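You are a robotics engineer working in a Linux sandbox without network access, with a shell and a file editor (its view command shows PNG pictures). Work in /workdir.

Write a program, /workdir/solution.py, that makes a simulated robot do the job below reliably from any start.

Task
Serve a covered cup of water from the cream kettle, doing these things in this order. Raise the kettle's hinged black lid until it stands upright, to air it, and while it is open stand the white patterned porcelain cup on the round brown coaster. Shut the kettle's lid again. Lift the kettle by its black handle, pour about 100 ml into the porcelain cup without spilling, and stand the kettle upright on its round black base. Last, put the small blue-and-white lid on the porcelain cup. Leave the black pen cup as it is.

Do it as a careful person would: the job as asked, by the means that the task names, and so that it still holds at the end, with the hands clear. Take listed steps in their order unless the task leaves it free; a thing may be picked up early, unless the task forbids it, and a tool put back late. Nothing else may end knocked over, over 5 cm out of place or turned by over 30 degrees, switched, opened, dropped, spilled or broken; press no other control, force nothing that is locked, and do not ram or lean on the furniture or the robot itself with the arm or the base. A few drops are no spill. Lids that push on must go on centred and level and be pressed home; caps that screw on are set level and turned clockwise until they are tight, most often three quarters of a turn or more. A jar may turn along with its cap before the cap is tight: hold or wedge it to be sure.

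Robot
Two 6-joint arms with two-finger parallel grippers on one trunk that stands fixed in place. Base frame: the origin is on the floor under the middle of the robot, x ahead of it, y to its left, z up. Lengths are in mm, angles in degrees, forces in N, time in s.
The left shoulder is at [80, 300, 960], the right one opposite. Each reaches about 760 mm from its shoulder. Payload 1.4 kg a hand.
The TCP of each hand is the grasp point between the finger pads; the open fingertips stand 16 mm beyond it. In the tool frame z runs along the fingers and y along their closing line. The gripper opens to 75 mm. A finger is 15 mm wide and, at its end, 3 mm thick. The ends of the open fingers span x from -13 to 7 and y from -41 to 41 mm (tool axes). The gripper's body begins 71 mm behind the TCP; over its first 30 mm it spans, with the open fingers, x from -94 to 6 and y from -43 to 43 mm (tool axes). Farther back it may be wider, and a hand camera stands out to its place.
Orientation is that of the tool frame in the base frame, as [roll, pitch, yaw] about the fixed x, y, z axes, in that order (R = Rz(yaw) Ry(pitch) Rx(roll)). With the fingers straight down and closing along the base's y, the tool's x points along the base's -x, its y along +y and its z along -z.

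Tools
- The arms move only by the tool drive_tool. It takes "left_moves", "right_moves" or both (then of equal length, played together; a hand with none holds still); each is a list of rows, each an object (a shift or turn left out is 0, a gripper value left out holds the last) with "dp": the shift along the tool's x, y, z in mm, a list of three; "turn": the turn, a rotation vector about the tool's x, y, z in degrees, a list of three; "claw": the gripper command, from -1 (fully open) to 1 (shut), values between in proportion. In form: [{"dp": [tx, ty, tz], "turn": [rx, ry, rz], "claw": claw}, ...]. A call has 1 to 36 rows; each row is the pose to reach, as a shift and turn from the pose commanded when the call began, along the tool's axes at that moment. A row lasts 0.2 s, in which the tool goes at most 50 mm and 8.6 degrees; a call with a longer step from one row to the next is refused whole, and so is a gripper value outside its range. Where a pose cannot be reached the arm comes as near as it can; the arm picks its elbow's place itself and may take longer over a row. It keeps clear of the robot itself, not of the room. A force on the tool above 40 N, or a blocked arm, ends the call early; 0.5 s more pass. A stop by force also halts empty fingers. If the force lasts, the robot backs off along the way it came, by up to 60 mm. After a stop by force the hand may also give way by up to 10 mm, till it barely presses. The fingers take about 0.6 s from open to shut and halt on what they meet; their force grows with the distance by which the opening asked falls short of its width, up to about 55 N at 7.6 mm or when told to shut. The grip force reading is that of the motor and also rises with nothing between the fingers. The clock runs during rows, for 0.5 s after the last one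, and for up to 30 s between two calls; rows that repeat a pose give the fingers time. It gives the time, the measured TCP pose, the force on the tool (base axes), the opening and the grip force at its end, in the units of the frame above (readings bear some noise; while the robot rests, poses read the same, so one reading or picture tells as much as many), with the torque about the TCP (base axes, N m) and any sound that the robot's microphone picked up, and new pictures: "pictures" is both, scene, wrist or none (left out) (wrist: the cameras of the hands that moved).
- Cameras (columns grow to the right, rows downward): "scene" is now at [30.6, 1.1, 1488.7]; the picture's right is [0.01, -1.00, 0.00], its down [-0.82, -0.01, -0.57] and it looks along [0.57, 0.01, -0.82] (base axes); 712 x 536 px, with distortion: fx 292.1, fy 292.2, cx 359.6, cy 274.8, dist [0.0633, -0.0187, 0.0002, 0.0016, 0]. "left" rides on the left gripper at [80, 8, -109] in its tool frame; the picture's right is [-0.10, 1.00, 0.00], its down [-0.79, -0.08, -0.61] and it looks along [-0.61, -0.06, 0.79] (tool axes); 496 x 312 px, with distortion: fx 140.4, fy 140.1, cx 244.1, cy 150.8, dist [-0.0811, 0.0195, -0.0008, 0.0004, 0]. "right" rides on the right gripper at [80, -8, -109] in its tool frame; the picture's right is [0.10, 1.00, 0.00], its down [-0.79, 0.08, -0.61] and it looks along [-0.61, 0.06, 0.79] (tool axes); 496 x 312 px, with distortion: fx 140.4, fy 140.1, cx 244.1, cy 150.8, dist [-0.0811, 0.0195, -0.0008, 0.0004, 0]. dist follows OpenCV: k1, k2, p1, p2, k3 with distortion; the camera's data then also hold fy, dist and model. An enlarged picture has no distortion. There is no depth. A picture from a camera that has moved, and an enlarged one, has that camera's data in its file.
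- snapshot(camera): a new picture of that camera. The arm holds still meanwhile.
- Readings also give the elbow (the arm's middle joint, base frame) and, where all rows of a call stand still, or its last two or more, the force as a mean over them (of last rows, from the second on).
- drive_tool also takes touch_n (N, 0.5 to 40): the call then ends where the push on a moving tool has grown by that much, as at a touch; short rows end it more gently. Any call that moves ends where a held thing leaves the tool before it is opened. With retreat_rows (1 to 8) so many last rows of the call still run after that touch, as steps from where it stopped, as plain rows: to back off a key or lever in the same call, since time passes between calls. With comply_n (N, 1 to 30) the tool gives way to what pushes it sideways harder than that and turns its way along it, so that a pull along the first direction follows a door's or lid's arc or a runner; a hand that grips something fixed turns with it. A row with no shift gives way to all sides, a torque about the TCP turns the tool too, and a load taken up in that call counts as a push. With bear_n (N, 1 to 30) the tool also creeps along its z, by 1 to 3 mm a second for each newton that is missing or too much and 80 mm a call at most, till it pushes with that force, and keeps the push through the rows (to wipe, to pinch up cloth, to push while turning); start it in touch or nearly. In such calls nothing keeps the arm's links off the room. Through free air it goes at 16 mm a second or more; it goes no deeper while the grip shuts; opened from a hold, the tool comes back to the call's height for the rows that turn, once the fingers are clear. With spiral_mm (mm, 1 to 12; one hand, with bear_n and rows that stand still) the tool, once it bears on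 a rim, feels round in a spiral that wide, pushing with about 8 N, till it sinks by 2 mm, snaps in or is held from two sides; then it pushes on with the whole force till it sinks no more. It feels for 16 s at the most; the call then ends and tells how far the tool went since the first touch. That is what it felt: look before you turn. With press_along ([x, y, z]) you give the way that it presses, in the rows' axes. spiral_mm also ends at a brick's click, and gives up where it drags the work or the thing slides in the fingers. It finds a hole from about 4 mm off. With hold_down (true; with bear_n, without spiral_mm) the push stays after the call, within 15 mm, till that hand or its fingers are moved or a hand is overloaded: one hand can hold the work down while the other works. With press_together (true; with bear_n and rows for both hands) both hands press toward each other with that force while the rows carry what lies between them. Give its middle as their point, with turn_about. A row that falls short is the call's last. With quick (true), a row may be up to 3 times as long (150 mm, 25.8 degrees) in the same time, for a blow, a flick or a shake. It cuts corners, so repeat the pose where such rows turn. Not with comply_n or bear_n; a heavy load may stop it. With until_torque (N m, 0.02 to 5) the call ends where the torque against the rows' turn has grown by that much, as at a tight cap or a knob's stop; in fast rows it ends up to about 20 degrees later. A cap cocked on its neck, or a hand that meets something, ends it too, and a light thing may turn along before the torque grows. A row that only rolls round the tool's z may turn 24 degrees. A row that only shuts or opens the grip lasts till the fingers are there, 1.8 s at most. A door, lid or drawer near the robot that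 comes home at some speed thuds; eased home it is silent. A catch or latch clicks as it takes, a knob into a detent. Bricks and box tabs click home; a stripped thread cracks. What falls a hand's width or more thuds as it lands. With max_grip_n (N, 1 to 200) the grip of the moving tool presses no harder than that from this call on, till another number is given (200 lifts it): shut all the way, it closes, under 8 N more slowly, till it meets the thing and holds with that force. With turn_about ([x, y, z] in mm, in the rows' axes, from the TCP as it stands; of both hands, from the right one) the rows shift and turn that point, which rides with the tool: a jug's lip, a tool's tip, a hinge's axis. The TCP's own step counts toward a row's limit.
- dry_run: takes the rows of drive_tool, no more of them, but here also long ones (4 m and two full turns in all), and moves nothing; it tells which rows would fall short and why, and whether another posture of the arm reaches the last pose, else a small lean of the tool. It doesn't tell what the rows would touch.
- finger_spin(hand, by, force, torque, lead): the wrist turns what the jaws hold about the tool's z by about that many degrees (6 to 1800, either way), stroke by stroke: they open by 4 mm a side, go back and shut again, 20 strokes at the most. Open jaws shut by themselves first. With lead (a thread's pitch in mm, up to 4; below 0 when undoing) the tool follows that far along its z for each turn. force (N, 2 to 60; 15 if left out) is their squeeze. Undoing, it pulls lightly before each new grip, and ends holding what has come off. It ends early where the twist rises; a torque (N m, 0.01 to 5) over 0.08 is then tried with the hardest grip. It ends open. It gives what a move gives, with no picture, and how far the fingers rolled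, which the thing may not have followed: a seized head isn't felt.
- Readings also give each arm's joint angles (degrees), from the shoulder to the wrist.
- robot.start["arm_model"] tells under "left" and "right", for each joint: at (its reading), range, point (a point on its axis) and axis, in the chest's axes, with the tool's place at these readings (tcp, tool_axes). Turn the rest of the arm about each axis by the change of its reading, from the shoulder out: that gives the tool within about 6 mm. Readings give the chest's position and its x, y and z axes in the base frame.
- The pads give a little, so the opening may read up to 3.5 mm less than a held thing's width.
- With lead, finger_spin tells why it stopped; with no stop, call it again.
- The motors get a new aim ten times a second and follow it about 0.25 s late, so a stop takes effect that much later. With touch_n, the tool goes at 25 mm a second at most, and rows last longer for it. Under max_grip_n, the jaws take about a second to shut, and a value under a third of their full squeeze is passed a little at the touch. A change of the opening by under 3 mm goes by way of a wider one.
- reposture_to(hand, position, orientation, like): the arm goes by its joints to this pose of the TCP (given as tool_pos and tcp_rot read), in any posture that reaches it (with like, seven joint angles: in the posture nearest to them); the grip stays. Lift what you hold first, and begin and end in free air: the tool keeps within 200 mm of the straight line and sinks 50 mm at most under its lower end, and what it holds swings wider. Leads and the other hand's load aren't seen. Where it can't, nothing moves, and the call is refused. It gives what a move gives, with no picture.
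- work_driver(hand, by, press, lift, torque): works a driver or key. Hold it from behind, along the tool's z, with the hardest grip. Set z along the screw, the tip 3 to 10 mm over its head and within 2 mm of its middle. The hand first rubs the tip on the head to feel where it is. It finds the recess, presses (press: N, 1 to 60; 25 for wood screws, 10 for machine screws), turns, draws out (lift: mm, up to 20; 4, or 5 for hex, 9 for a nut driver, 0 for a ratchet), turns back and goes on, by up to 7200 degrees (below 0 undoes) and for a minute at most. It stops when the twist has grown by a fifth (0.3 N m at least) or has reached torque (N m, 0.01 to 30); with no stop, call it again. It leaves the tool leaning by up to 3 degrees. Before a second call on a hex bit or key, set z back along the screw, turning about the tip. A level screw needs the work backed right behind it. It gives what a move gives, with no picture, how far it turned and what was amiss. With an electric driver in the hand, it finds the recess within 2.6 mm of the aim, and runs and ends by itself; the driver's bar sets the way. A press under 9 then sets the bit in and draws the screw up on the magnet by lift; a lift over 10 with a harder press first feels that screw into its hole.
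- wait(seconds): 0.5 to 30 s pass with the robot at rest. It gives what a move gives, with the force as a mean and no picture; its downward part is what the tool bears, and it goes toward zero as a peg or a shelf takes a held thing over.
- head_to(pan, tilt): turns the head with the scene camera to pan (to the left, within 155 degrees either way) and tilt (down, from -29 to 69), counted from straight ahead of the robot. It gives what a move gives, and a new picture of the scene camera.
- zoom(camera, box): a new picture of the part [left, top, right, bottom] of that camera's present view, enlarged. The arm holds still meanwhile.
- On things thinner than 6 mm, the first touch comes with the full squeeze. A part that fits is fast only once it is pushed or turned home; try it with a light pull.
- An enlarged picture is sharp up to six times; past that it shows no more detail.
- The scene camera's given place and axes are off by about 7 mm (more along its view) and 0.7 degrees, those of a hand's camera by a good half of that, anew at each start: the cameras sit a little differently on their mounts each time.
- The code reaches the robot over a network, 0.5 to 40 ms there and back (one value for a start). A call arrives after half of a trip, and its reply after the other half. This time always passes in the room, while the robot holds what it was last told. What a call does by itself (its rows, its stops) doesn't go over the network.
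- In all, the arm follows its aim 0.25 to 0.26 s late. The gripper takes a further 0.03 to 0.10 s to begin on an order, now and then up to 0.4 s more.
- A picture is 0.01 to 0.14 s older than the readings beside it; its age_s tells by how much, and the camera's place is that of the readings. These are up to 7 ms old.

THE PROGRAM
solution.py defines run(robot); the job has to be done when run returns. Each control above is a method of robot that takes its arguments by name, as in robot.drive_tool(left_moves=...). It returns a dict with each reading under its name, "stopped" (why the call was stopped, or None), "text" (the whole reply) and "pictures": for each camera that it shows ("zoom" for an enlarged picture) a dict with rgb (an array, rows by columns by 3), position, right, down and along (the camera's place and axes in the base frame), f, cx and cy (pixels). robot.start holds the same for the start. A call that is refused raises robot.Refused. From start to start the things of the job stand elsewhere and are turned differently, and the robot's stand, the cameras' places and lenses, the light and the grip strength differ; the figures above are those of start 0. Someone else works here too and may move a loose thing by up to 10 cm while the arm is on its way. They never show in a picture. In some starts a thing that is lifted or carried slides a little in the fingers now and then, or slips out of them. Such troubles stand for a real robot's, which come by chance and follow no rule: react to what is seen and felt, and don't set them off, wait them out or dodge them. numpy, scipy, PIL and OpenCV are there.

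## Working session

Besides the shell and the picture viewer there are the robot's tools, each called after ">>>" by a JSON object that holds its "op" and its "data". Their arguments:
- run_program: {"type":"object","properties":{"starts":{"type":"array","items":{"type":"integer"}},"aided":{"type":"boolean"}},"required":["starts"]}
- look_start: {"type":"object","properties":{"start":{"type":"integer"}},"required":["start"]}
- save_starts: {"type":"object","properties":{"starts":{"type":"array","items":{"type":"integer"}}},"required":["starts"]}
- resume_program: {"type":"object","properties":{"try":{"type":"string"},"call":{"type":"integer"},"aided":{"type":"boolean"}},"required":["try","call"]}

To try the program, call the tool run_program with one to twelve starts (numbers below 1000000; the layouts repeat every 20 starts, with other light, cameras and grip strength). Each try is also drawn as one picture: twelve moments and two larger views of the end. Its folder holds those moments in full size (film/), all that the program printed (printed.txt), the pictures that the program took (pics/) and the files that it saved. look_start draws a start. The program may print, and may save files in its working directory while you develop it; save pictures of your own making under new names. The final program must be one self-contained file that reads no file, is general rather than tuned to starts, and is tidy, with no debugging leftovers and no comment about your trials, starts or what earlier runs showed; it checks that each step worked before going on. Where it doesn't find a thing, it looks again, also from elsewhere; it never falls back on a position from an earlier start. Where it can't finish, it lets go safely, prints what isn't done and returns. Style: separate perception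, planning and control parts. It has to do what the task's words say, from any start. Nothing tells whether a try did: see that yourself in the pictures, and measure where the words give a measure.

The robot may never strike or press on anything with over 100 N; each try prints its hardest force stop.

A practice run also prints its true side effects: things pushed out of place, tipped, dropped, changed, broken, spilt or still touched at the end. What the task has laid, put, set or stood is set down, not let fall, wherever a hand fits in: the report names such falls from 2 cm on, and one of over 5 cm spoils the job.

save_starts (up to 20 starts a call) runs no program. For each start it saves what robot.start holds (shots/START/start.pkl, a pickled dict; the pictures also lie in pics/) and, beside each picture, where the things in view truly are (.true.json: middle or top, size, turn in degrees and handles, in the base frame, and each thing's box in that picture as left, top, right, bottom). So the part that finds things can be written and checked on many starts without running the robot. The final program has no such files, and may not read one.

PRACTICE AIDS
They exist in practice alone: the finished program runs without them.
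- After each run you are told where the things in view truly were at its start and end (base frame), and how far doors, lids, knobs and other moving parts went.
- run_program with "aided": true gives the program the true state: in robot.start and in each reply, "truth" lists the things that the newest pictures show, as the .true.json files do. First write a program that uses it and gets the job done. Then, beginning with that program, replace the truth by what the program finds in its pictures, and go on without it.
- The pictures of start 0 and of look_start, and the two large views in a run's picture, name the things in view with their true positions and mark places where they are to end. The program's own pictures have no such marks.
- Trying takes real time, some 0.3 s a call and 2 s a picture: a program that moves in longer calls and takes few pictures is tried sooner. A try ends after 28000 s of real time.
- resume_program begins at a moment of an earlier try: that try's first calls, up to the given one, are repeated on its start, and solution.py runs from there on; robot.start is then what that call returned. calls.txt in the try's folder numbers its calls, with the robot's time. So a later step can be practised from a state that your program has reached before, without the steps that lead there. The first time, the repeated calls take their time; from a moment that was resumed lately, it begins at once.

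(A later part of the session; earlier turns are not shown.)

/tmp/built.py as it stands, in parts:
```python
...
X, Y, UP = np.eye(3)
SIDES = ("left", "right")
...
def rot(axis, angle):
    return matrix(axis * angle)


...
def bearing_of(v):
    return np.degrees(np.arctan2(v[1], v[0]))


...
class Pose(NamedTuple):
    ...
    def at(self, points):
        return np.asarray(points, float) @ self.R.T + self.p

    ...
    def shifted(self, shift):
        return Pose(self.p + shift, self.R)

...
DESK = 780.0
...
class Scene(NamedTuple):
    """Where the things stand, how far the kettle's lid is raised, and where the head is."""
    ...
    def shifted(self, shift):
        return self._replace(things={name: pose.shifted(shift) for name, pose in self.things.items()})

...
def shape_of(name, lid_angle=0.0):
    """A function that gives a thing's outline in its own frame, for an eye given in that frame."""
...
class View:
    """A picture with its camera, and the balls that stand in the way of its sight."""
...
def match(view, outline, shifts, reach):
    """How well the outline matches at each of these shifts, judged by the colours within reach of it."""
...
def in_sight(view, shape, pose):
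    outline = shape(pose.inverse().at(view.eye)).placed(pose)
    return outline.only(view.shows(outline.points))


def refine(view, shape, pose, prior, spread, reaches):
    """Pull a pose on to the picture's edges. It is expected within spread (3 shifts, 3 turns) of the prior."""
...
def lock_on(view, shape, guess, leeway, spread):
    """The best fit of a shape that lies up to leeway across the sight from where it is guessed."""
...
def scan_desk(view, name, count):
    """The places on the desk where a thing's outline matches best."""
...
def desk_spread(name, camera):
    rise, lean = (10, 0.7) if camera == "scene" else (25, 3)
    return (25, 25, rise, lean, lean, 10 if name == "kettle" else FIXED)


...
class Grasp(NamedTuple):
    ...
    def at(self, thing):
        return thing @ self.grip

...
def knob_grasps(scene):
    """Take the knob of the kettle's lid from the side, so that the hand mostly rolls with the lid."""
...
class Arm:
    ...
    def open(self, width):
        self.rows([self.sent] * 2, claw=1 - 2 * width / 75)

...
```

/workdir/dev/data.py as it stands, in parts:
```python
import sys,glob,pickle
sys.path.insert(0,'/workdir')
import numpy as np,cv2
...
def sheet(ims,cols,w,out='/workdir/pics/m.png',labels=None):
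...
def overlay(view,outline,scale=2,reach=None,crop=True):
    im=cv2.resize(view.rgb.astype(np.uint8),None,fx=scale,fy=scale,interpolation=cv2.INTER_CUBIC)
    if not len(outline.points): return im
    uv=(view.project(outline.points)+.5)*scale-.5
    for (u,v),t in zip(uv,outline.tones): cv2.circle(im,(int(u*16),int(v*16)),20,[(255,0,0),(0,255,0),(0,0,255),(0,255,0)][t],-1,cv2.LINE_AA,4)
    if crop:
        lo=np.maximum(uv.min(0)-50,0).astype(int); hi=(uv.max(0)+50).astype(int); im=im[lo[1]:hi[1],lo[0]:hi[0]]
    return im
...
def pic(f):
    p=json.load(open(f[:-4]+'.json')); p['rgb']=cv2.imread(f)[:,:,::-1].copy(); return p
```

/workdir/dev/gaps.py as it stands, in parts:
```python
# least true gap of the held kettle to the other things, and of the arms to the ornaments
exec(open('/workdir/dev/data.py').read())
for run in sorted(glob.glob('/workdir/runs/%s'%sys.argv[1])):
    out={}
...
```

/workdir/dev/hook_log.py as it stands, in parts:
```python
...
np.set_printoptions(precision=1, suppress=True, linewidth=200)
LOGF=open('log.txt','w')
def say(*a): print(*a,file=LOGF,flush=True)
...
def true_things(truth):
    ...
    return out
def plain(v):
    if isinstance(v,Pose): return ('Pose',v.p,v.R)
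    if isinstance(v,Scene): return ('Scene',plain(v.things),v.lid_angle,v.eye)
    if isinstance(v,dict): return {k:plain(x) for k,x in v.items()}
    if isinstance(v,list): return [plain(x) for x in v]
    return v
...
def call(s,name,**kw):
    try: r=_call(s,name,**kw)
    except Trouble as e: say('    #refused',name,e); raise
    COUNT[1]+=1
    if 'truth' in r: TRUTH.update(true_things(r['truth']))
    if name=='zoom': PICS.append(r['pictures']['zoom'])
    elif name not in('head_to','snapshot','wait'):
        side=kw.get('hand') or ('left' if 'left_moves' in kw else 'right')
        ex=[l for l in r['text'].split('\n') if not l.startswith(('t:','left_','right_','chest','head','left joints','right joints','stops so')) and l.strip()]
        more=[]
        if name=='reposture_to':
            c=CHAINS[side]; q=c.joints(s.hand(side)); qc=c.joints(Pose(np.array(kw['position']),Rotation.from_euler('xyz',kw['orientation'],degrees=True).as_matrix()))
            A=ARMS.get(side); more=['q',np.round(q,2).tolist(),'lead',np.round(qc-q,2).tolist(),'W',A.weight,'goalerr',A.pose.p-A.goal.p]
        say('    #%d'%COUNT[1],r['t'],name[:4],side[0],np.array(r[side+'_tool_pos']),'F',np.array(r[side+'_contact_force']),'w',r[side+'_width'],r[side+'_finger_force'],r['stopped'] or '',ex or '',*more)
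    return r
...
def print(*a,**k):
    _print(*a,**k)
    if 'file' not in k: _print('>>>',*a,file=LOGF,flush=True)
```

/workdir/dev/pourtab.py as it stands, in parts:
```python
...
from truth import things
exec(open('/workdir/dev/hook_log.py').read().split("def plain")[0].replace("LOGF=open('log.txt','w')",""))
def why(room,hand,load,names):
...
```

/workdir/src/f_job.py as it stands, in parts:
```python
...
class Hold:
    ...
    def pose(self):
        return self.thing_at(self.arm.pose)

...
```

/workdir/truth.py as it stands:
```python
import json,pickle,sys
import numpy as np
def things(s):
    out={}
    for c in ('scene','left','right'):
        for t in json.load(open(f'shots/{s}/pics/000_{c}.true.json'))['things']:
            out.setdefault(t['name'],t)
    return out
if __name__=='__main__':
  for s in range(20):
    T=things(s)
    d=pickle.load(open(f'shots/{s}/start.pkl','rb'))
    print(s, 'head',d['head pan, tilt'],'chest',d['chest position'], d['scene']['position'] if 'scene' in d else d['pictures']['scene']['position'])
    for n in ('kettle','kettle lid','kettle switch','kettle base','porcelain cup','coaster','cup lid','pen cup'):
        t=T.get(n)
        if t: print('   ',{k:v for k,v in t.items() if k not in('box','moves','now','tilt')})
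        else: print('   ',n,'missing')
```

>>> {"op": "run_program", "data": {"starts": [200,203,204,206,210,212,214,215,218], "aided": false}}

```text
start 200: the program ran to its end; ended at 27 s after 57 calls; force stops 0; side effects: none; picture: runs/052_start200/film.png
truly, at the start (base frame, mm): kettle lid middle [711.0, 67.0, 979.0], turned to -0.0 degrees (shut 0.0, open 82.0); porcelain cup middle [737.0, -275.0, 823.0], turned -134.0 degrees; coaster middle [529.0, -86.0, 784.0], turned 170.0 degrees; kettle middle [710.0, 39.0, 878.0], turned -90.0 degrees; kettle base top [800.0, -110.0, 797.0], turned 90.0 degrees; cup lid middle [564.0, -292.0, 796.0], turned 179.0 degrees; pen cup middle [615.0, -435.0, 836.0], turned -90.0 degrees; receipt pad middle [548.0, 513.0, 798.0], turned -98.0 degrees; envelope middle [550.0, 511.0, 794.0], turned -105.0 degrees; envelope middle [551.0, 509.0, 790.0], turned -110.0 degrees; notebook middle [615.0, -485.0, 783.0], turned -90.0 degrees; kettle switch middle [613.0, 15.0, 802.0], turned to -0.0 degrees (shut 0.0, open 14.0); paper stack middle [684.0, 515.0, 784.0], turned -93.0 degrees; tissue roll middle [705.0, 562.0, 839.0], turned -90.0 degrees; brass windmill middle [735.0, -550.0, 921.0], turned -125.0 degrees; windmill rotor middle [722.0, -541.0, 1011.0], turned to 0.0 degrees (shut 0.0, open 360.0)
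truly, at the end (base frame, mm): kettle lid middle [711.0, 67.0, 979.0], turned to -0.0 degrees (shut 0.0, open 82.0); porcelain cup middle [737.0, -275.0, 823.0], turned -134.0 degrees; coaster middle [529.0, -86.0, 784.0], turned 170.0 degrees; kettle middle [710.0, 39.0, 878.0], turned -90.0 degrees; kettle base top [800.0, -110.0, 797.0], turned 90.0 degrees; cup lid middle [564.0, -292.0, 796.0], turned 179.0 degrees; receipt pad middle [548.0, 513.0, 798.0], turned -98.0 degrees; envelope middle [550.0, 511.0, 794.0], turned -105.0 degrees; envelope middle [551.0, 509.0, 790.0], turned -110.0 degrees; pen cup middle [615.0, -435.0, 836.0], turned -90.0 degrees
truly, parts that move: kettle lid turns from 0 (shut) to 82 (open) degrees: -0 at the start, -0 to -0 on the way, -0 at the end; kettle switch turns from 0 (shut) to 14 (open) degrees: -0 at the start, -0 to -0 on the way, -0 at the end; windmill rotor turns from 0 (shut) to 360 (open) degrees: 0 at the start, 0 to 0 on the way, 0 at the end
While trying to raise the kettle's lid: there is no way to take hold.
While trying to raise the kettle's lid: there is no way to take hold.
While trying to raise the kettle's lid: there is no way to take hold.
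While trying to raise the kettle's lid: there is no way to take hold.
While trying to raise the kettle's lid: there is no way to take hold.
While trying to raise the kettle's lid: there is no way to take hold.
Stopped, because 6 tries to raise the kettle's lid failed. Not done: raise the kettle's lid; stand the cup on the coaster; shut the kettle's lid; pour the water; stand the kettle on its base; put the lid on the cup.

start 203: the program ran to its end; ended at 439 s after 486 calls; force stops 0; side effects: none; picture: runs/052_start203/film.png
truly, at the start (base frame, mm): kettle lid middle [661.0, 317.0, 979.0], turned to -0.0 degrees (shut 0.0, open 82.0); porcelain cup middle [626.0, 38.0, 823.0], turned 7.0 degrees; coaster middle [480.0, 161.0, 784.0], turned -138.0 degrees; kettle middle [660.0, 289.0, 878.0], turned -90.0 degrees; kettle base top [790.0, 74.0, 797.0], turned 180.0 degrees; cup lid middle [516.0, -15.0, 796.0], turned 9.0 degrees; kettle switch middle [563.0, 265.0, 802.0], turned to -0.0 degrees (shut 0.0, open 14.0); notebook middle [565.0, -235.0, 783.0], turned -90.0 degrees; pen cup middle [565.0, -185.0, 836.0], turned -90.0 degrees; brass windmill middle [685.0, -300.0, 921.0], turned -125.0 degrees; windmill rotor middle [672.0, -291.0, 1011.0], turned to 0.0 degrees (shut 0.0, open 360.0); guardian lion middle [785.0, -404.0, 907.0], turned 2.0 degrees; sample album middle [825.0, -350.0, 807.0], turned -93.0 degrees
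truly, at the end (base frame, mm): kettle lid middle [783.0, 71.0, 995.0], turned to -0.0 degrees (shut 0.0, open 82.0); porcelain cup middle [484.0, 161.0, 830.0], turned -3.0 degrees; coaster middle [480.0, 161.0, 784.0], turned -138.0 degrees; kettle middle [761.0, 53.0, 894.0], turned -141.0 degrees; cup lid middle [486.0, 161.0, 889.0], turned 7.0 degrees; pen cup middle [565.0, -185.0, 836.0], turned -90.0 degrees; notebook middle [565.0, -235.0, 783.0], turned -90.0 degrees; windmill rotor middle [672.0, -291.0, 1011.0], turned to 0.0 degrees (shut 0.0, open 360.0)
truly, parts that move: kettle lid turns from 0 (shut) to 82 (open) degrees: -0 at the start, -0 to 82 on the way, -0 at the end; kettle switch turns from 0 (shut) to 14 (open) degrees: -0 at the start, -0 to -0 on the way, 0 at the end; windmill rotor turns from 0 (shut) to 360 (open) degrees: 0 at the start, 0 to 0 on the way, 0 at the end; right top desk drawer slides from 0 (shut) to 360 (open) mm: 0 at the start, 0 to 0 on the way, 0 at the end; remote cooler key slides from 0 (shut) to 3 (open) mm: -0 at the start, -0 to -0 on the way, -0 at the end
While trying to put the lid on the cup: the cup lid has been moved.
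Done: the covered cup holds about 92 ml.

start 204: the program ran to its end; ended at 352 s after 404 calls; force stops 0; side effects: none; picture: runs/052_start204/film.png
truly, at the start (base frame, mm): kettle lid middle [661.0, 167.0, 979.0], turned to -0.0 degrees (shut 0.0, open 82.0); porcelain cup middle [634.0, -179.0, 823.0], turned -77.0 degrees; coaster middle [550.0, -30.0, 784.0], turned -90.0 degrees; kettle middle [660.0, 139.0, 878.0], turned -90.0 degrees; kettle base top [750.0, -10.0, 797.0], turned 90.0 degrees; cup lid middle [500.0, -150.0, 796.0], turned 4.0 degrees; pen cup middle [565.0, -335.0, 836.0], turned -90.0 degrees; notebook middle [565.0, -385.0, 783.0], turned -90.0 degrees; kettle switch middle [563.0, 115.0, 802.0], turned to -0.0 degrees (shut 0.0, open 14.0); brass windmill middle [685.0, -450.0, 921.0], turned -125.0 degrees; windmill rotor middle [672.0, -441.0, 1011.0], turned to 0.0 degrees (shut 0.0, open 360.0); envelope middle [501.0, 609.0, 790.0], turned -110.0 degrees; envelope middle [500.0, 611.0, 794.0], turned -105.0 degrees; receipt pad middle [498.0, 613.0, 798.0], turned -98.0 degrees; paper stack middle [634.0, 615.0, 784.0], turned -93.0 degrees; tissue roll middle [655.0, 662.0, 839.0], turned -90.0 degrees
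truly, at the end (base frame, mm): kettle lid middle [749.0, -13.0, 995.0], turned to -0.0 degrees (shut 0.0, open 82.0); porcelain cup middle [552.0, -28.0, 830.0], turned -55.0 degrees; coaster middle [550.0, -30.0, 784.0], turned -90.0 degrees; kettle middle [758.0, -40.0, 894.0], turned -70.0 degrees; cup lid middle [552.0, -26.0, 889.0], turned 15.0 degrees; pen cup middle [565.0, -335.0, 836.0], turned -90.0 degrees; notebook middle [565.0, -385.0, 783.0], turned -90.0 degrees; receipt pad middle [498.0, 613.0, 798.0], turned -98.0 degrees; envelope middle [500.0, 611.0, 794.0], turned -105.0 degrees; envelope middle [501.0, 609.0, 790.0], turned -110.0 degrees; windmill rotor middle [672.0, -441.0, 1011.0], turned to 0.0 degrees (shut 0.0, open 360.0)
truly, parts that move: kettle lid turns from 0 (shut) to 82 (open) degrees: -0 at the start, -0 to 82 on the way, -0 at the end; kettle switch turns from 0 (shut) to 14 (open) degrees: -0 at the start, -0 to -0 on the way, 0 at the end; windmill rotor turns from 0 (shut) to 360 (open) degrees: 0 at the start, 0 to 0 on the way, 0 at the end; right top desk drawer slides from 0 (shut) to 360 (open) mm: 0 at the start, 0 to 0 on the way, 0 at the end; remote cooler key slides from 0 (shut) to 3 (open) mm: -0 at the start, -0 to -0 on the way, -0 at the end; remote warmer key slides from 0 (shut) to 3 (open) mm: -0 at the start, -0 to -0 on the way, -0 at the end; remote power key slides from 0 (shut) to 3 (open) mm: -0 at the start, -0 to -0 on the way, -0 at the end
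Done: the covered cup holds about 102 ml.

start 206: the program ran to its end; ended at 490 s after 531 calls; force stops 0; side effects: none; picture: runs/052_start206/film.png
truly, at the start (base frame, mm): kettle lid middle [711.0, 267.0, 979.0], turned to -0.0 degrees (shut 0.0, open 82.0); porcelain cup middle [664.0, -100.0, 823.0], turned 47.0 degrees; coaster middle [551.0, 41.0, 784.0], turned -10.0 degrees; kettle middle [710.0, 239.0, 878.0], turned -90.0 degrees; kettle base top [800.0, 90.0, 797.0], turned 90.0 degrees; cup lid middle [527.0, -96.0, 796.0], turned 109.0 degrees; pen cup middle [615.0, -235.0, 836.0], turned -90.0 degrees; notebook middle [615.0, -285.0, 783.0], turned -90.0 degrees; kettle switch middle [613.0, 215.0, 802.0], turned to -0.0 degrees (shut 0.0, open 14.0); brass windmill middle [735.0, -350.0, 921.0], turned -125.0 degrees; windmill rotor middle [722.0, -341.0, 1011.0], turned to 0.0 degrees (shut 0.0, open 360.0); right shallow desk drawer middle [735.0, -245.0, 661.0], slid to 0.0 (shut 0.0, open 360.0)
truly, at the end (base frame, mm): kettle lid middle [793.0, 89.0, 995.0], turned to -0.0 degrees (shut 0.0, open 82.0); porcelain cup middle [557.0, 44.0, 830.0], turned 61.0 degrees; coaster middle [551.0, 41.0, 784.0], turned -10.0 degrees; kettle middle [768.0, 75.0, 894.0], turned -150.0 degrees; cup lid middle [559.0, 44.0, 889.0], turned 122.0 degrees
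truly, parts that move: kettle lid turns from 0 (shut) to 82 (open) degrees: -0 at the start, -0 to 82 on the way, -0 at the end; kettle switch turns from 0 (shut) to 14 (open) degrees: -0 at the start, -0 to -0 on the way, 0 at the end; windmill rotor turns from 0 (shut) to 360 (open) degrees: 0 at the start, 0 to 0 on the way, 0 at the end; right shallow desk drawer slides from 0 (shut) to 360 (open) mm: 0 at the start, 0 to 0 on the way, 0 at the end; right top desk drawer slides from 0 (shut) to 360 (open) mm: 0 at the start, 0 to 0 on the way, 0 at the end
While trying to pour the water: there is no way to carry the kettle.
Done: the covered cup holds about 95 ml.

start 210: the program ran to its end; ended at 338 s after 399 calls; force stops 0; side effects: none; picture: runs/052_start210/film.png
truly, at the start (base frame, mm): kettle lid middle [661.0, 117.0, 979.0], turned to -0.0 degrees (shut 0.0, open 82.0); porcelain cup middle [716.0, -235.0, 823.0], turned 155.0 degrees; coaster middle [549.0, -111.0, 784.0], turned 80.0 degrees; kettle middle [660.0, 89.0, 878.0], turned -90.0 degrees; kettle base top [750.0, -60.0, 797.0], turned 90.0 degrees; cup lid middle [536.0, -250.0, 796.0], turned -2.0 degrees; pen cup middle [565.0, -385.0, 836.0], turned -90.0 degrees; notebook middle [565.0, -435.0, 783.0], turned -90.0 degrees; receipt pad middle [498.0, 563.0, 798.0], turned -98.0 degrees; envelope middle [500.0, 561.0, 794.0], turned -105.0 degrees; envelope middle [501.0, 559.0, 790.0], turned -110.0 degrees; kettle switch middle [563.0, 65.0, 802.0], turned to -0.0 degrees (shut 0.0, open 14.0); brass windmill middle [685.0, -500.0, 921.0], turned -125.0 degrees; windmill rotor middle [672.0, -491.0, 1011.0], turned to 0.0 degrees (shut 0.0, open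 360.0); paper stack middle [634.0, 565.0, 784.0], turned -93.0 degrees; tissue roll middle [655.0, 612.0, 839.0], turned -90.0 degrees
truly, at the end (base frame, mm): kettle lid middle [747.0, -63.0, 995.0], turned to -0.0 degrees (shut 0.0, open 82.0); porcelain cup middle [554.0, -108.0, 830.0], turned 175.0 degrees; coaster middle [549.0, -111.0, 784.0], turned 80.0 degrees; kettle middle [751.0, -91.0, 894.0], turned -80.0 degrees; cup lid middle [556.0, -107.0, 889.0], turned 13.0 degrees; pen cup middle [565.0, -385.0, 836.0], turned -90.0 degrees; receipt pad middle [498.0, 563.0, 798.0], turned -98.0 degrees; envelope middle [500.0, 561.0, 794.0], turned -105.0 degrees; envelope middle [501.0, 559.0, 790.0], turned -110.0 degrees; notebook middle [565.0, -435.0, 783.0], turned -90.0 degrees; windmill rotor middle [672.0, -491.0, 1011.0], turned to 0.0 degrees (shut 0.0, open 360.0)
truly, parts that move: kettle lid turns from 0 (shut) to 82 (open) degrees: -0 at the start, -0 to 82 on the way, -0 at the end; kettle switch turns from 0 (shut) to 14 (open) degrees: -0 at the start, -0 to -0 on the way, 0 at the end; windmill rotor turns from 0 (shut) to 360 (open) degrees: 0 at the start, 0 to 0 on the way, 0 at the end; remote cooler key slides from 0 (shut) to 3 (open) mm: -0 at the start, -0 to -0 on the way, -0 at the end; remote warmer key slides from 0 (shut) to 3 (open) mm: -0 at the start, -0 to -0 on the way, -0 at the end; right top desk drawer slides from 0 (shut) to 360 (open) mm: 0 at the start, 0 to 0 on the way, 0 at the end
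Done: the covered cup holds about 101 ml.

start 212: the program ran to its end; ended at 387 s after 458 calls; force stops 0; side effects: none; picture: runs/052_start212/film.png
truly, at the start (base frame, mm): kettle lid middle [535.0, -89.0, 979.0], turned to -0.0 degrees (shut 0.0, open 82.0); porcelain cup middle [503.0, -275.0, 823.0], turned -73.0 degrees; coaster middle [351.0, -244.0, 784.0], turned 88.0 degrees; kettle middle [535.0, -61.0, 878.0], turned 91.0 degrees; kettle base top [724.0, -219.0, 797.0], turned -88.0 degrees; cup lid middle [340.0, -372.0, 796.0], turned 104.0 degrees; receipt pad middle [348.0, 413.0, 798.0], turned -98.0 degrees; envelope middle [350.0, 411.0, 794.0], turned -105.0 degrees; envelope middle [351.0, 409.0, 790.0], turned -110.0 degrees; paper stack middle [484.0, 415.0, 784.0], turned -93.0 degrees; tissue roll middle [505.0, 462.0, 839.0], turned -90.0 degrees; pen cup middle [415.0, -535.0, 836.0], turned -90.0 degrees; balm bottle middle [665.0, 350.0, 832.0], turned -90.0 degrees; desk thermometer middle [685.0, 309.0, 908.0], turned -89.0 degrees; notebook middle [415.0, -585.0, 783.0], turned -90.0 degrees; bull figurine middle [717.0, 234.0, 862.0], turned -80.0 degrees
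truly, at the end (base frame, mm): kettle lid middle [718.0, -214.0, 995.0], turned to -0.0 degrees (shut 0.0, open 82.0); porcelain cup middle [352.0, -244.0, 830.0], turned -72.0 degrees; coaster middle [351.0, -244.0, 784.0], turned 88.0 degrees; kettle middle [718.0, -186.0, 894.0], turned 91.0 degrees; cup lid middle [354.0, -243.0, 889.0], turned 125.0 degrees; receipt pad middle [348.0, 413.0, 798.0], turned -98.0 degrees; envelope middle [350.0, 411.0, 794.0], turned -105.0 degrees; envelope middle [351.0, 409.0, 790.0], turned -110.0 degrees; pen cup middle [415.0, -535.0, 836.0], turned -90.0 degrees; top plastic drawer middle [426.0, 653.0, 973.0], slid to 0.0 (shut 0.0, open 220.0); tissue roll middle [505.0, 462.0, 839.0], turned -90.0 degrees; paper stack middle [484.0, 415.0, 784.0], turned -93.0 degrees; drawer tower middle [435.0, 653.0, 915.0], turned -90.0 degrees; gold foil board middle [450.0, 668.0, 1051.0], turned -87.0 degrees; middle plastic drawer middle [426.0, 653.0, 890.0], slid to 0.0 (shut 0.0, open 220.0); notebook middle [415.0, -585.0, 783.0], turned -90.0 degrees
truly, parts that move: kettle lid turns from 0 (shut) to 82 (open) degrees: -0 at the start, -0 to 82 on the way, -0 at the end; top plastic drawer slides from 0 (shut) to 220 (open) mm: 0 at the start, 0 to 0 on the way, 0 at the end; middle plastic drawer slides from 0 (shut) to 220 (open) mm: 0 at the start, 0 to 0 on the way, 0 at the end; kettle switch turns from 0 (shut) to 14 (open) degrees: -0 at the start, -0 to -0 on the way, 0 at the end; windmill rotor turns from 0 (shut) to 360 (open) degrees: 0 at the start, 0 to 0 on the way, 0 at the end
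While trying to pour the water: there is no way to reach the base with this arm.
Done: the covered cup holds about 105 ml.

start 214: the program ran to its end; ended at 367 s after 422 calls; force stops 0; side effects: none; picture: runs/052_start214/film.png
truly, at the start (base frame, mm): kettle lid middle [711.0, 67.0, 979.0], turned to -0.0 degrees (shut 0.0, open 82.0); porcelain cup middle [765.0, -258.0, 823.0], turned 174.0 degrees; coaster middle [528.0, -121.0, 784.0], turned -142.0 degrees; kettle middle [710.0, 39.0, 878.0], turned -90.0 degrees; kettle base top [800.0, -110.0, 797.0], turned 90.0 degrees; cup lid middle [575.0, -276.0, 796.0], turned 7.0 degrees; pen cup middle [615.0, -435.0, 836.0], turned -90.0 degrees; receipt pad middle [548.0, 513.0, 798.0], turned -98.0 degrees; envelope middle [550.0, 511.0, 794.0], turned -105.0 degrees; envelope middle [551.0, 509.0, 790.0], turned -110.0 degrees; notebook middle [615.0, -485.0, 783.0], turned -90.0 degrees; kettle switch middle [613.0, 15.0, 802.0], turned to -0.0 degrees (shut 0.0, open 14.0); paper stack middle [684.0, 515.0, 784.0], turned -93.0 degrees; tissue roll middle [705.0, 562.0, 839.0], turned -90.0 degrees; brass windmill middle [735.0, -550.0, 921.0], turned -125.0 degrees; windmill rotor middle [722.0, -541.0, 1011.0], turned to 0.0 degrees (shut 0.0, open 360.0)
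truly, at the end (base frame, mm): kettle lid middle [798.0, -114.0, 995.0], turned to -0.0 degrees (shut 0.0, open 82.0); porcelain cup middle [533.0, -119.0, 830.0], turned -159.0 degrees; coaster middle [528.0, -121.0, 784.0], turned -142.0 degrees; kettle middle [788.0, -141.0, 894.0], turned -110.0 degrees; cup lid middle [535.0, -120.0, 889.0], turned 25.0 degrees; receipt pad middle [548.0, 513.0, 798.0], turned -98.0 degrees; envelope middle [550.0, 511.0, 794.0], turned -105.0 degrees; envelope middle [551.0, 509.0, 790.0], turned -110.0 degrees; pen cup middle [615.0, -435.0, 836.0], turned -90.0 degrees
truly, parts that move: kettle lid turns from 0 (shut) to 82 (open) degrees: -0 at the start, -0 to 82 on the way, -0 at the end; kettle switch turns from 0 (shut) to 14 (open) degrees: -0 at the start, -0 to -0 on the way, 0 at the end; windmill rotor turns from 0 (shut) to 360 (open) degrees: 0 at the start, 0 to 0 on the way, 0 at the end; right shallow desk drawer slides from 0 (shut) to 360 (open) mm: 0 at the start, 0 to 0 on the way, 0 at the end; remote cooler key slides from 0 (shut) to 3 (open) mm: -0 at the start, -0 to -0 on the way, -0 at the end; right top desk drawer slides from 0 (shut) to 360 (open) mm: 0 at the start, 0 to 0 on the way, 0 at the end
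Done: the covered cup holds about 102 ml.

start 215: the program ran to its end; ended at 356 s after 430 calls; force stops 0; side effects: none; picture: runs/052_start215/film.png
truly, at the start (base frame, mm): kettle lid middle [611.0, -33.0, 979.0], turned to -0.0 degrees (shut 0.0, open 82.0); porcelain cup middle [611.0, -368.0, 823.0], turned 142.0 degrees; coaster middle [443.0, -247.0, 784.0], turned -176.0 degrees; kettle middle [610.0, -61.0, 878.0], turned -90.0 degrees; kettle base top [828.0, -212.0, 797.0], turned -81.0 degrees; cup lid middle [438.0, -387.0, 796.0], turned -16.0 degrees; receipt pad middle [448.0, 413.0, 798.0], turned -98.0 degrees; envelope middle [450.0, 411.0, 794.0], turned -105.0 degrees; envelope middle [451.0, 409.0, 790.0], turned -110.0 degrees; paper stack middle [584.0, 415.0, 784.0], turned -93.0 degrees; kettle switch middle [513.0, -85.0, 802.0], turned to -0.0 degrees (shut 0.0, open 14.0); pen cup middle [515.0, -535.0, 836.0], turned -90.0 degrees; tissue roll middle [605.0, 462.0, 839.0], turned -90.0 degrees; notebook middle [515.0, -585.0, 783.0], turned -90.0 degrees; middle plastic drawer middle [526.0, 653.0, 890.0], slid to 0.0 (shut 0.0, open 220.0); balm bottle middle [765.0, 350.0, 832.0], turned -90.0 degrees
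truly, at the end (base frame, mm): kettle lid middle [825.0, -215.0, 995.0], turned to -0.0 degrees (shut 0.0, open 82.0); porcelain cup middle [443.0, -247.0, 830.0], turned 161.0 degrees; coaster middle [443.0, -247.0, 784.0], turned -176.0 degrees; kettle middle [811.0, -239.0, 894.0], turned -120.0 degrees; cup lid middle [444.0, -247.0, 889.0], turned 4.0 degrees; receipt pad middle [448.0, 413.0, 798.0], turned -98.0 degrees; envelope middle [450.0, 411.0, 794.0], turned -105.0 degrees; envelope middle [451.0, 409.0, 790.0], turned -110.0 degrees; ribbon box middle [427.0, 690.0, 972.0], turned -88.0 degrees; pen cup middle [515.0, -535.0, 836.0], turned -90.0 degrees; ribbon box middle [427.0, 690.0, 889.0], turned -91.0 degrees; top plastic drawer middle [526.0, 653.0, 973.0], slid to 0.0 (shut 0.0, open 220.0); ballpoint pen middle [482.0, 681.0, 879.0], turned -92.0 degrees; middle plastic drawer middle [526.0, 653.0, 890.0], slid to 0.0 (shut 0.0, open 220.0); drawer tower middle [535.0, 653.0, 915.0], turned -90.0 degrees; gold foil board middle [550.0, 668.0, 1051.0], turned -87.0 degrees
truly, parts that move: kettle lid turns from 0 (shut) to 82 (open) degrees: -0 at the start, -0 to 82 on the way, -0 at the end; kettle switch turns from 0 (shut) to 14 (open) degrees: -0 at the start, -0 to -0 on the way, 0 at the end; middle plastic drawer slides from 0 (shut) to 220 (open) mm: 0 at the start, 0 to 0 on the way, 0 at the end; top plastic drawer slides from 0 (shut) to 220 (open) mm: 0 at the start, 0 to 0 on the way, 0 at the end; windmill rotor turns from 0 (shut) to 360 (open) degrees: 0 at the start, 0 to 0 on the way, 0 at the end; remote cooler key slides from 0 (shut) to 3 (open) mm: -0 at the start, -0 to -0 on the way, -0 at the end; remote warmer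 key slides from 0 (shut) to 3 (open) mm: -0 at the start, -0 to -0 on the way, -0 at the end; remote power key slides from 0 (shut) to 3 (open) mm: -0 at the start, -0 to -0 on the way, -0 at the end
Done: the covered cup holds about 104 ml.

start 218: the program ran to its end; ended at 355 s after 402 calls; force stops 0; side effects: none; picture: runs/052_start218/film.png
truly, at the start (base frame, mm): kettle lid middle [711.0, 67.0, 979.0], turned to -0.0 degrees (shut 0.0, open 82.0); porcelain cup middle [747.0, -291.0, 823.0], turned 48.0 degrees; coaster middle [531.0, -105.0, 784.0], turned -27.0 degrees; kettle middle [710.0, 39.0, 878.0], turned -90.0 degrees; kettle base top [800.0, -110.0, 797.0], turned 90.0 degrees; cup lid middle [581.0, -281.0, 796.0], turned -8.0 degrees; pen cup middle [615.0, -435.0, 836.0], turned -90.0 degrees; receipt pad middle [548.0, 513.0, 798.0], turned -98.0 degrees; envelope middle [550.0, 511.0, 794.0], turned -105.0 degrees; envelope middle [551.0, 509.0, 790.0], turned -110.0 degrees; notebook middle [615.0, -485.0, 783.0], turned -90.0 degrees; kettle switch middle [613.0, 15.0, 802.0], turned to -0.0 degrees (shut 0.0, open 14.0); paper stack middle [684.0, 515.0, 784.0], turned -93.0 degrees; tissue roll middle [705.0, 562.0, 839.0], turned -90.0 degrees; brass windmill middle [735.0, -550.0, 921.0], turned -125.0 degrees; windmill rotor middle [722.0, -541.0, 1011.0], turned to 0.0 degrees (shut 0.0, open 360.0)
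truly, at the end (base frame, mm): kettle lid middle [794.0, -112.0, 995.0], turned to -0.0 degrees (shut 0.0, open 82.0); porcelain cup middle [534.0, -101.0, 830.0], turned 70.0 degrees; coaster middle [531.0, -105.0, 784.0], turned -27.0 degrees; kettle middle [784.0, -138.0, 894.0], turned -110.0 degrees; cup lid middle [537.0, -100.0, 889.0], turned 13.0 degrees; receipt pad middle [548.0, 513.0, 798.0], turned -98.0 degrees; envelope middle [550.0, 511.0, 794.0], turned -105.0 degrees; envelope middle [551.0, 509.0, 790.0], turned -110.0 degrees; pen cup middle [615.0, -435.0, 836.0], turned -90.0 degrees
truly, parts that move: kettle lid turns from 0 (shut) to 82 (open) degrees: -0 at the start, -0 to 82 on the way, -0 at the end; kettle switch turns from 0 (shut) to 14 (open) degrees: -0 at the start, -0 to -0 on the way, 0 at the end; windmill rotor turns from 0 (shut) to 360 (open) degrees: 0 at the start, 0 to 0 on the way, 0 at the end; remote cooler key slides from 0 (shut) to 3 (open) mm: -0 at the start, -0 to -0 on the way, -0 at the end; right top desk drawer slides from 0 (shut) to 360 (open) mm: 0 at the start, 0 to 0 on the way, 0 at the end
Done: the covered cup holds about 97 ml.
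```

```bash
cd /workdir; cat > dev/replay.py <<'E'
# replays the first survey of an unaided run from its saved pictures
exec(open('/workdir/dev/data.py').read())
import os; os.chdir('/workdir')
from truth import things
exec(open('/workdir/dev/hook_log.py').read().split("def plain")[0].replace("LOGF=open('log.txt','w')",""))
def survey(run):
    s=int(run.split('start')[1]); T=true_things(things(s%20).values())
    fs=sorted(f for f in glob.glob(run+'/pics/*_zoom.png')); ps=[pic(f) for f in fs[:16]]; ps=[p for p in ps if p['position'][2]>1400]
    class E(Eyes):
        def __init__(s): s.shifts={'scene':np.zeros(3)}
        def look(s,camera,points,border): return View(ps.pop(0),s.shifts['scene'])
    e=E(); sc=e.survey(Scene({},0.0,np.array(ps[0]['position'])))
    err=np.median([p.p[2]-DESK for p in sc.things.values()])*UP
    return sc.shifted(-err),T
if __name__=='__main__':
  for run in sorted(glob.glob('/workdir/runs/%s'%sys.argv[1])):
    sc,T=survey(run); print(run[-12:],'lid',sc.lid_angle,'b%.1f'%bearing_of(sc.things['kettle'].R[:,0]),{n:(p.p-T[n].p) for n,p in sc.things.items() if n in T})
    for side in SIDES:
        o=sorted((o for o in knob_grasps(sc) if o[2].side==side),key=lambda o:-o[0])[:3]; print('   ',side,[(round(m),round(bearing_of(g.at(sc.things['kettle']).R[:,2]))) for m,c,g in o])
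E
python dev/replay.py '052_start200'; python dev/replay.py '052_start21[48]'
```

```text
052_start200 lid 1.0 b-4.1 {'kettle': array([ 4.8, -8. , -0.5]), 'cup': array([-1.7, -6.5,  0.4]), 'cup lid': array([-0.5, -4.9, -0.9]), 'coaster': array([ 3.5, -6.3,  0.3]), 'base': array([-0.7, -8.2, -0.3]), 'pen cup': array([-5. , -2. ,  4.3])}
    left [(-101, -64), (-106, -64), (-111, -69)]
    right [(-112, 56), (-119, 56), (-121, 61)]
052_start214 lid 0.0 b89.6 {'kettle': array([ 1.2, -4.8,  0.2]), 'cup': array([-6.1, -4.2,  3. ]), 'cup lid': array([-3. , -3.5, -1.5]), 'coaster': array([-2.6, -3.4,  3.7]), 'base': array([-1.2, -6.1, -0.2]), 'pen cup': array([ 0.9, -7.8, -6.5])}
    left [(4, 5), (4, 10), (-100, 0)]
    right [(12, 20), (10, 25), (9, 15)]
052_start218 lid 0.0 b89.7 {'kettle': array([ -1.3, -11. ,  -1.7]), 'cup': array([ -8.1, -10.2,   2.8]), 'cup lid': array([-6.7, -9.2, -0.9]), 'coaster': array([-6.2, -9.4,  2.7]), 'base': array([ -4.3, -12.1,   0.9]), 'pen cup': array([ -0.7, -14.6,  -8.1])}
    left [(3, 5), (-100, 25), (-101, 10)]
    right [(14, 20), (13, 15), (11, 20)]
```

View /workdir/runs/052_start200/film.png

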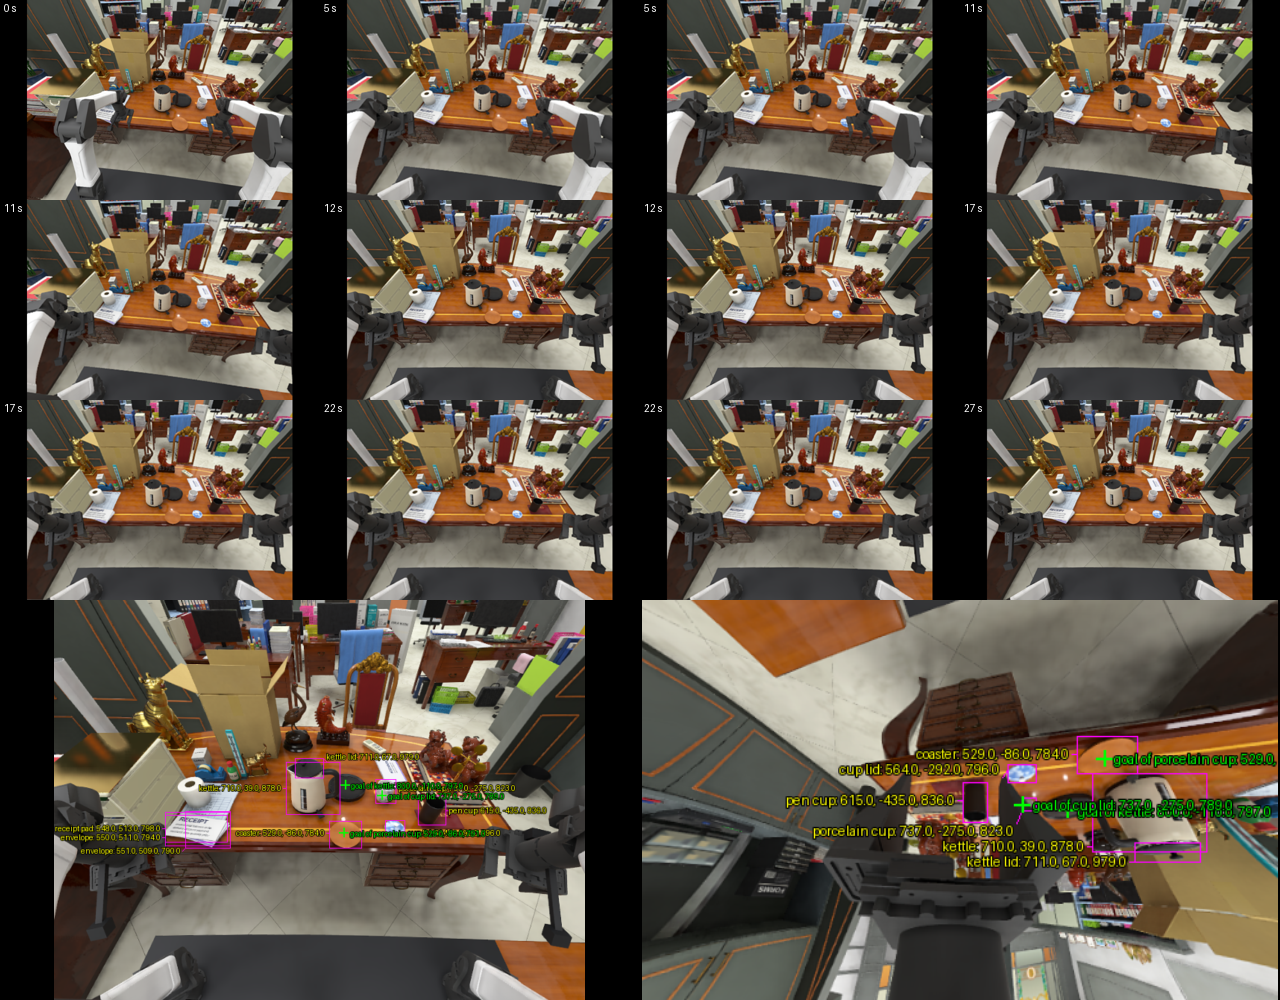

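```bash
cd /workdir; cat > /tmp/b.py <<'E'
__name__='x'
exec(open('/workdir/dev/replay.py').read())
run='/workdir/runs/052_start200'
fs=sorted(glob.glob(run+'/pics/*_zoom.png')); ps=[pic(f) for f in fs[:16]]; ps=[p for p in ps if p['position'][2]>1400]
wide,near=View(ps[0]),View(ps[1])
for place in scan_desk(wide,'kettle',5)[:2]:
    sc=[(match(wide,in_sight(wide,shape_of('kettle'),Pose(place,rot(UP,b))),np.zeros((1,3)),4)[0],b) for b in range(0,360,6)]
    print(place,[(round(a,3),b) for a,b in sorted(sc)[::-1][:8]])
    for b in (0,90,354,84,96):
        g=Pose(place,rot(UP,b)); f=refine(wide,shape_of('kettle'),g,g,desk_spread('kettle','scene'),(8,5,4,3)); print('   ',b,round(f.score,2),f.pose.p,round(bearing_of(f.pose.R[:,0])))
ims=[]
for b in (-4,90):
    g=Pose(np.array([714,62,780.]),rot(UP,b)); f=lock_on(near,shape_of('kettle'),g,21,desk_spread('kettle','scene')); print(b,f.score,f.share,f.pose.p)
    ims.append(overlay(near,in_sight(near,shape_of('kettle'),f.pose)))
sheet(ims,2,500)
E
python /tmp/b.py
```

```text
[705.  60. 780.] [(np.float32(0.519), 354), (np.float32(0.495), 90), (np.float32(0.476), 84), (np.float32(0.475), 348), (np.float32(0.475), 342), (np.float32(0.469), 336), (np.float32(0.468), 0), (np.float32(0.461), 330)]
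    0 0.54 [711.6  62.1 771.9] 1
    90 0.76 [714.6  62.3 767.9] 90
    354 0.59 [711.4  62.  772.1] -4
    84 0.76 [714.5  62.3 768. ] 90
    96 0.58 [712.1  61.9 771.3] 100
[735.  65. 780.] [(np.float32(0.234), 204), (np.float32(0.231), 90), (np.float32(0.227), 210), (np.float32(0.227), 354), (np.float32(0.224), 216), (np.float32(0.221), 186), (np.float32(0.22), 72), (np.float32(0.218), 0)]
    0 0.24 [734.6  64.7 776.3] 1
    90 0.35 [727.1  63.9 775.7] 90
    354 0.29 [733.6  64.6 776.2] -4
    84 0.35 [726.5  63.9 775.9] 90
    96 0.34 [728.1  64.  776.5] 90
-4 0.5656112298003285 1.0 [712.2  61.8 770.9]
90 0.7805913924894632 1.0 [715.5  62.  766.1]
```

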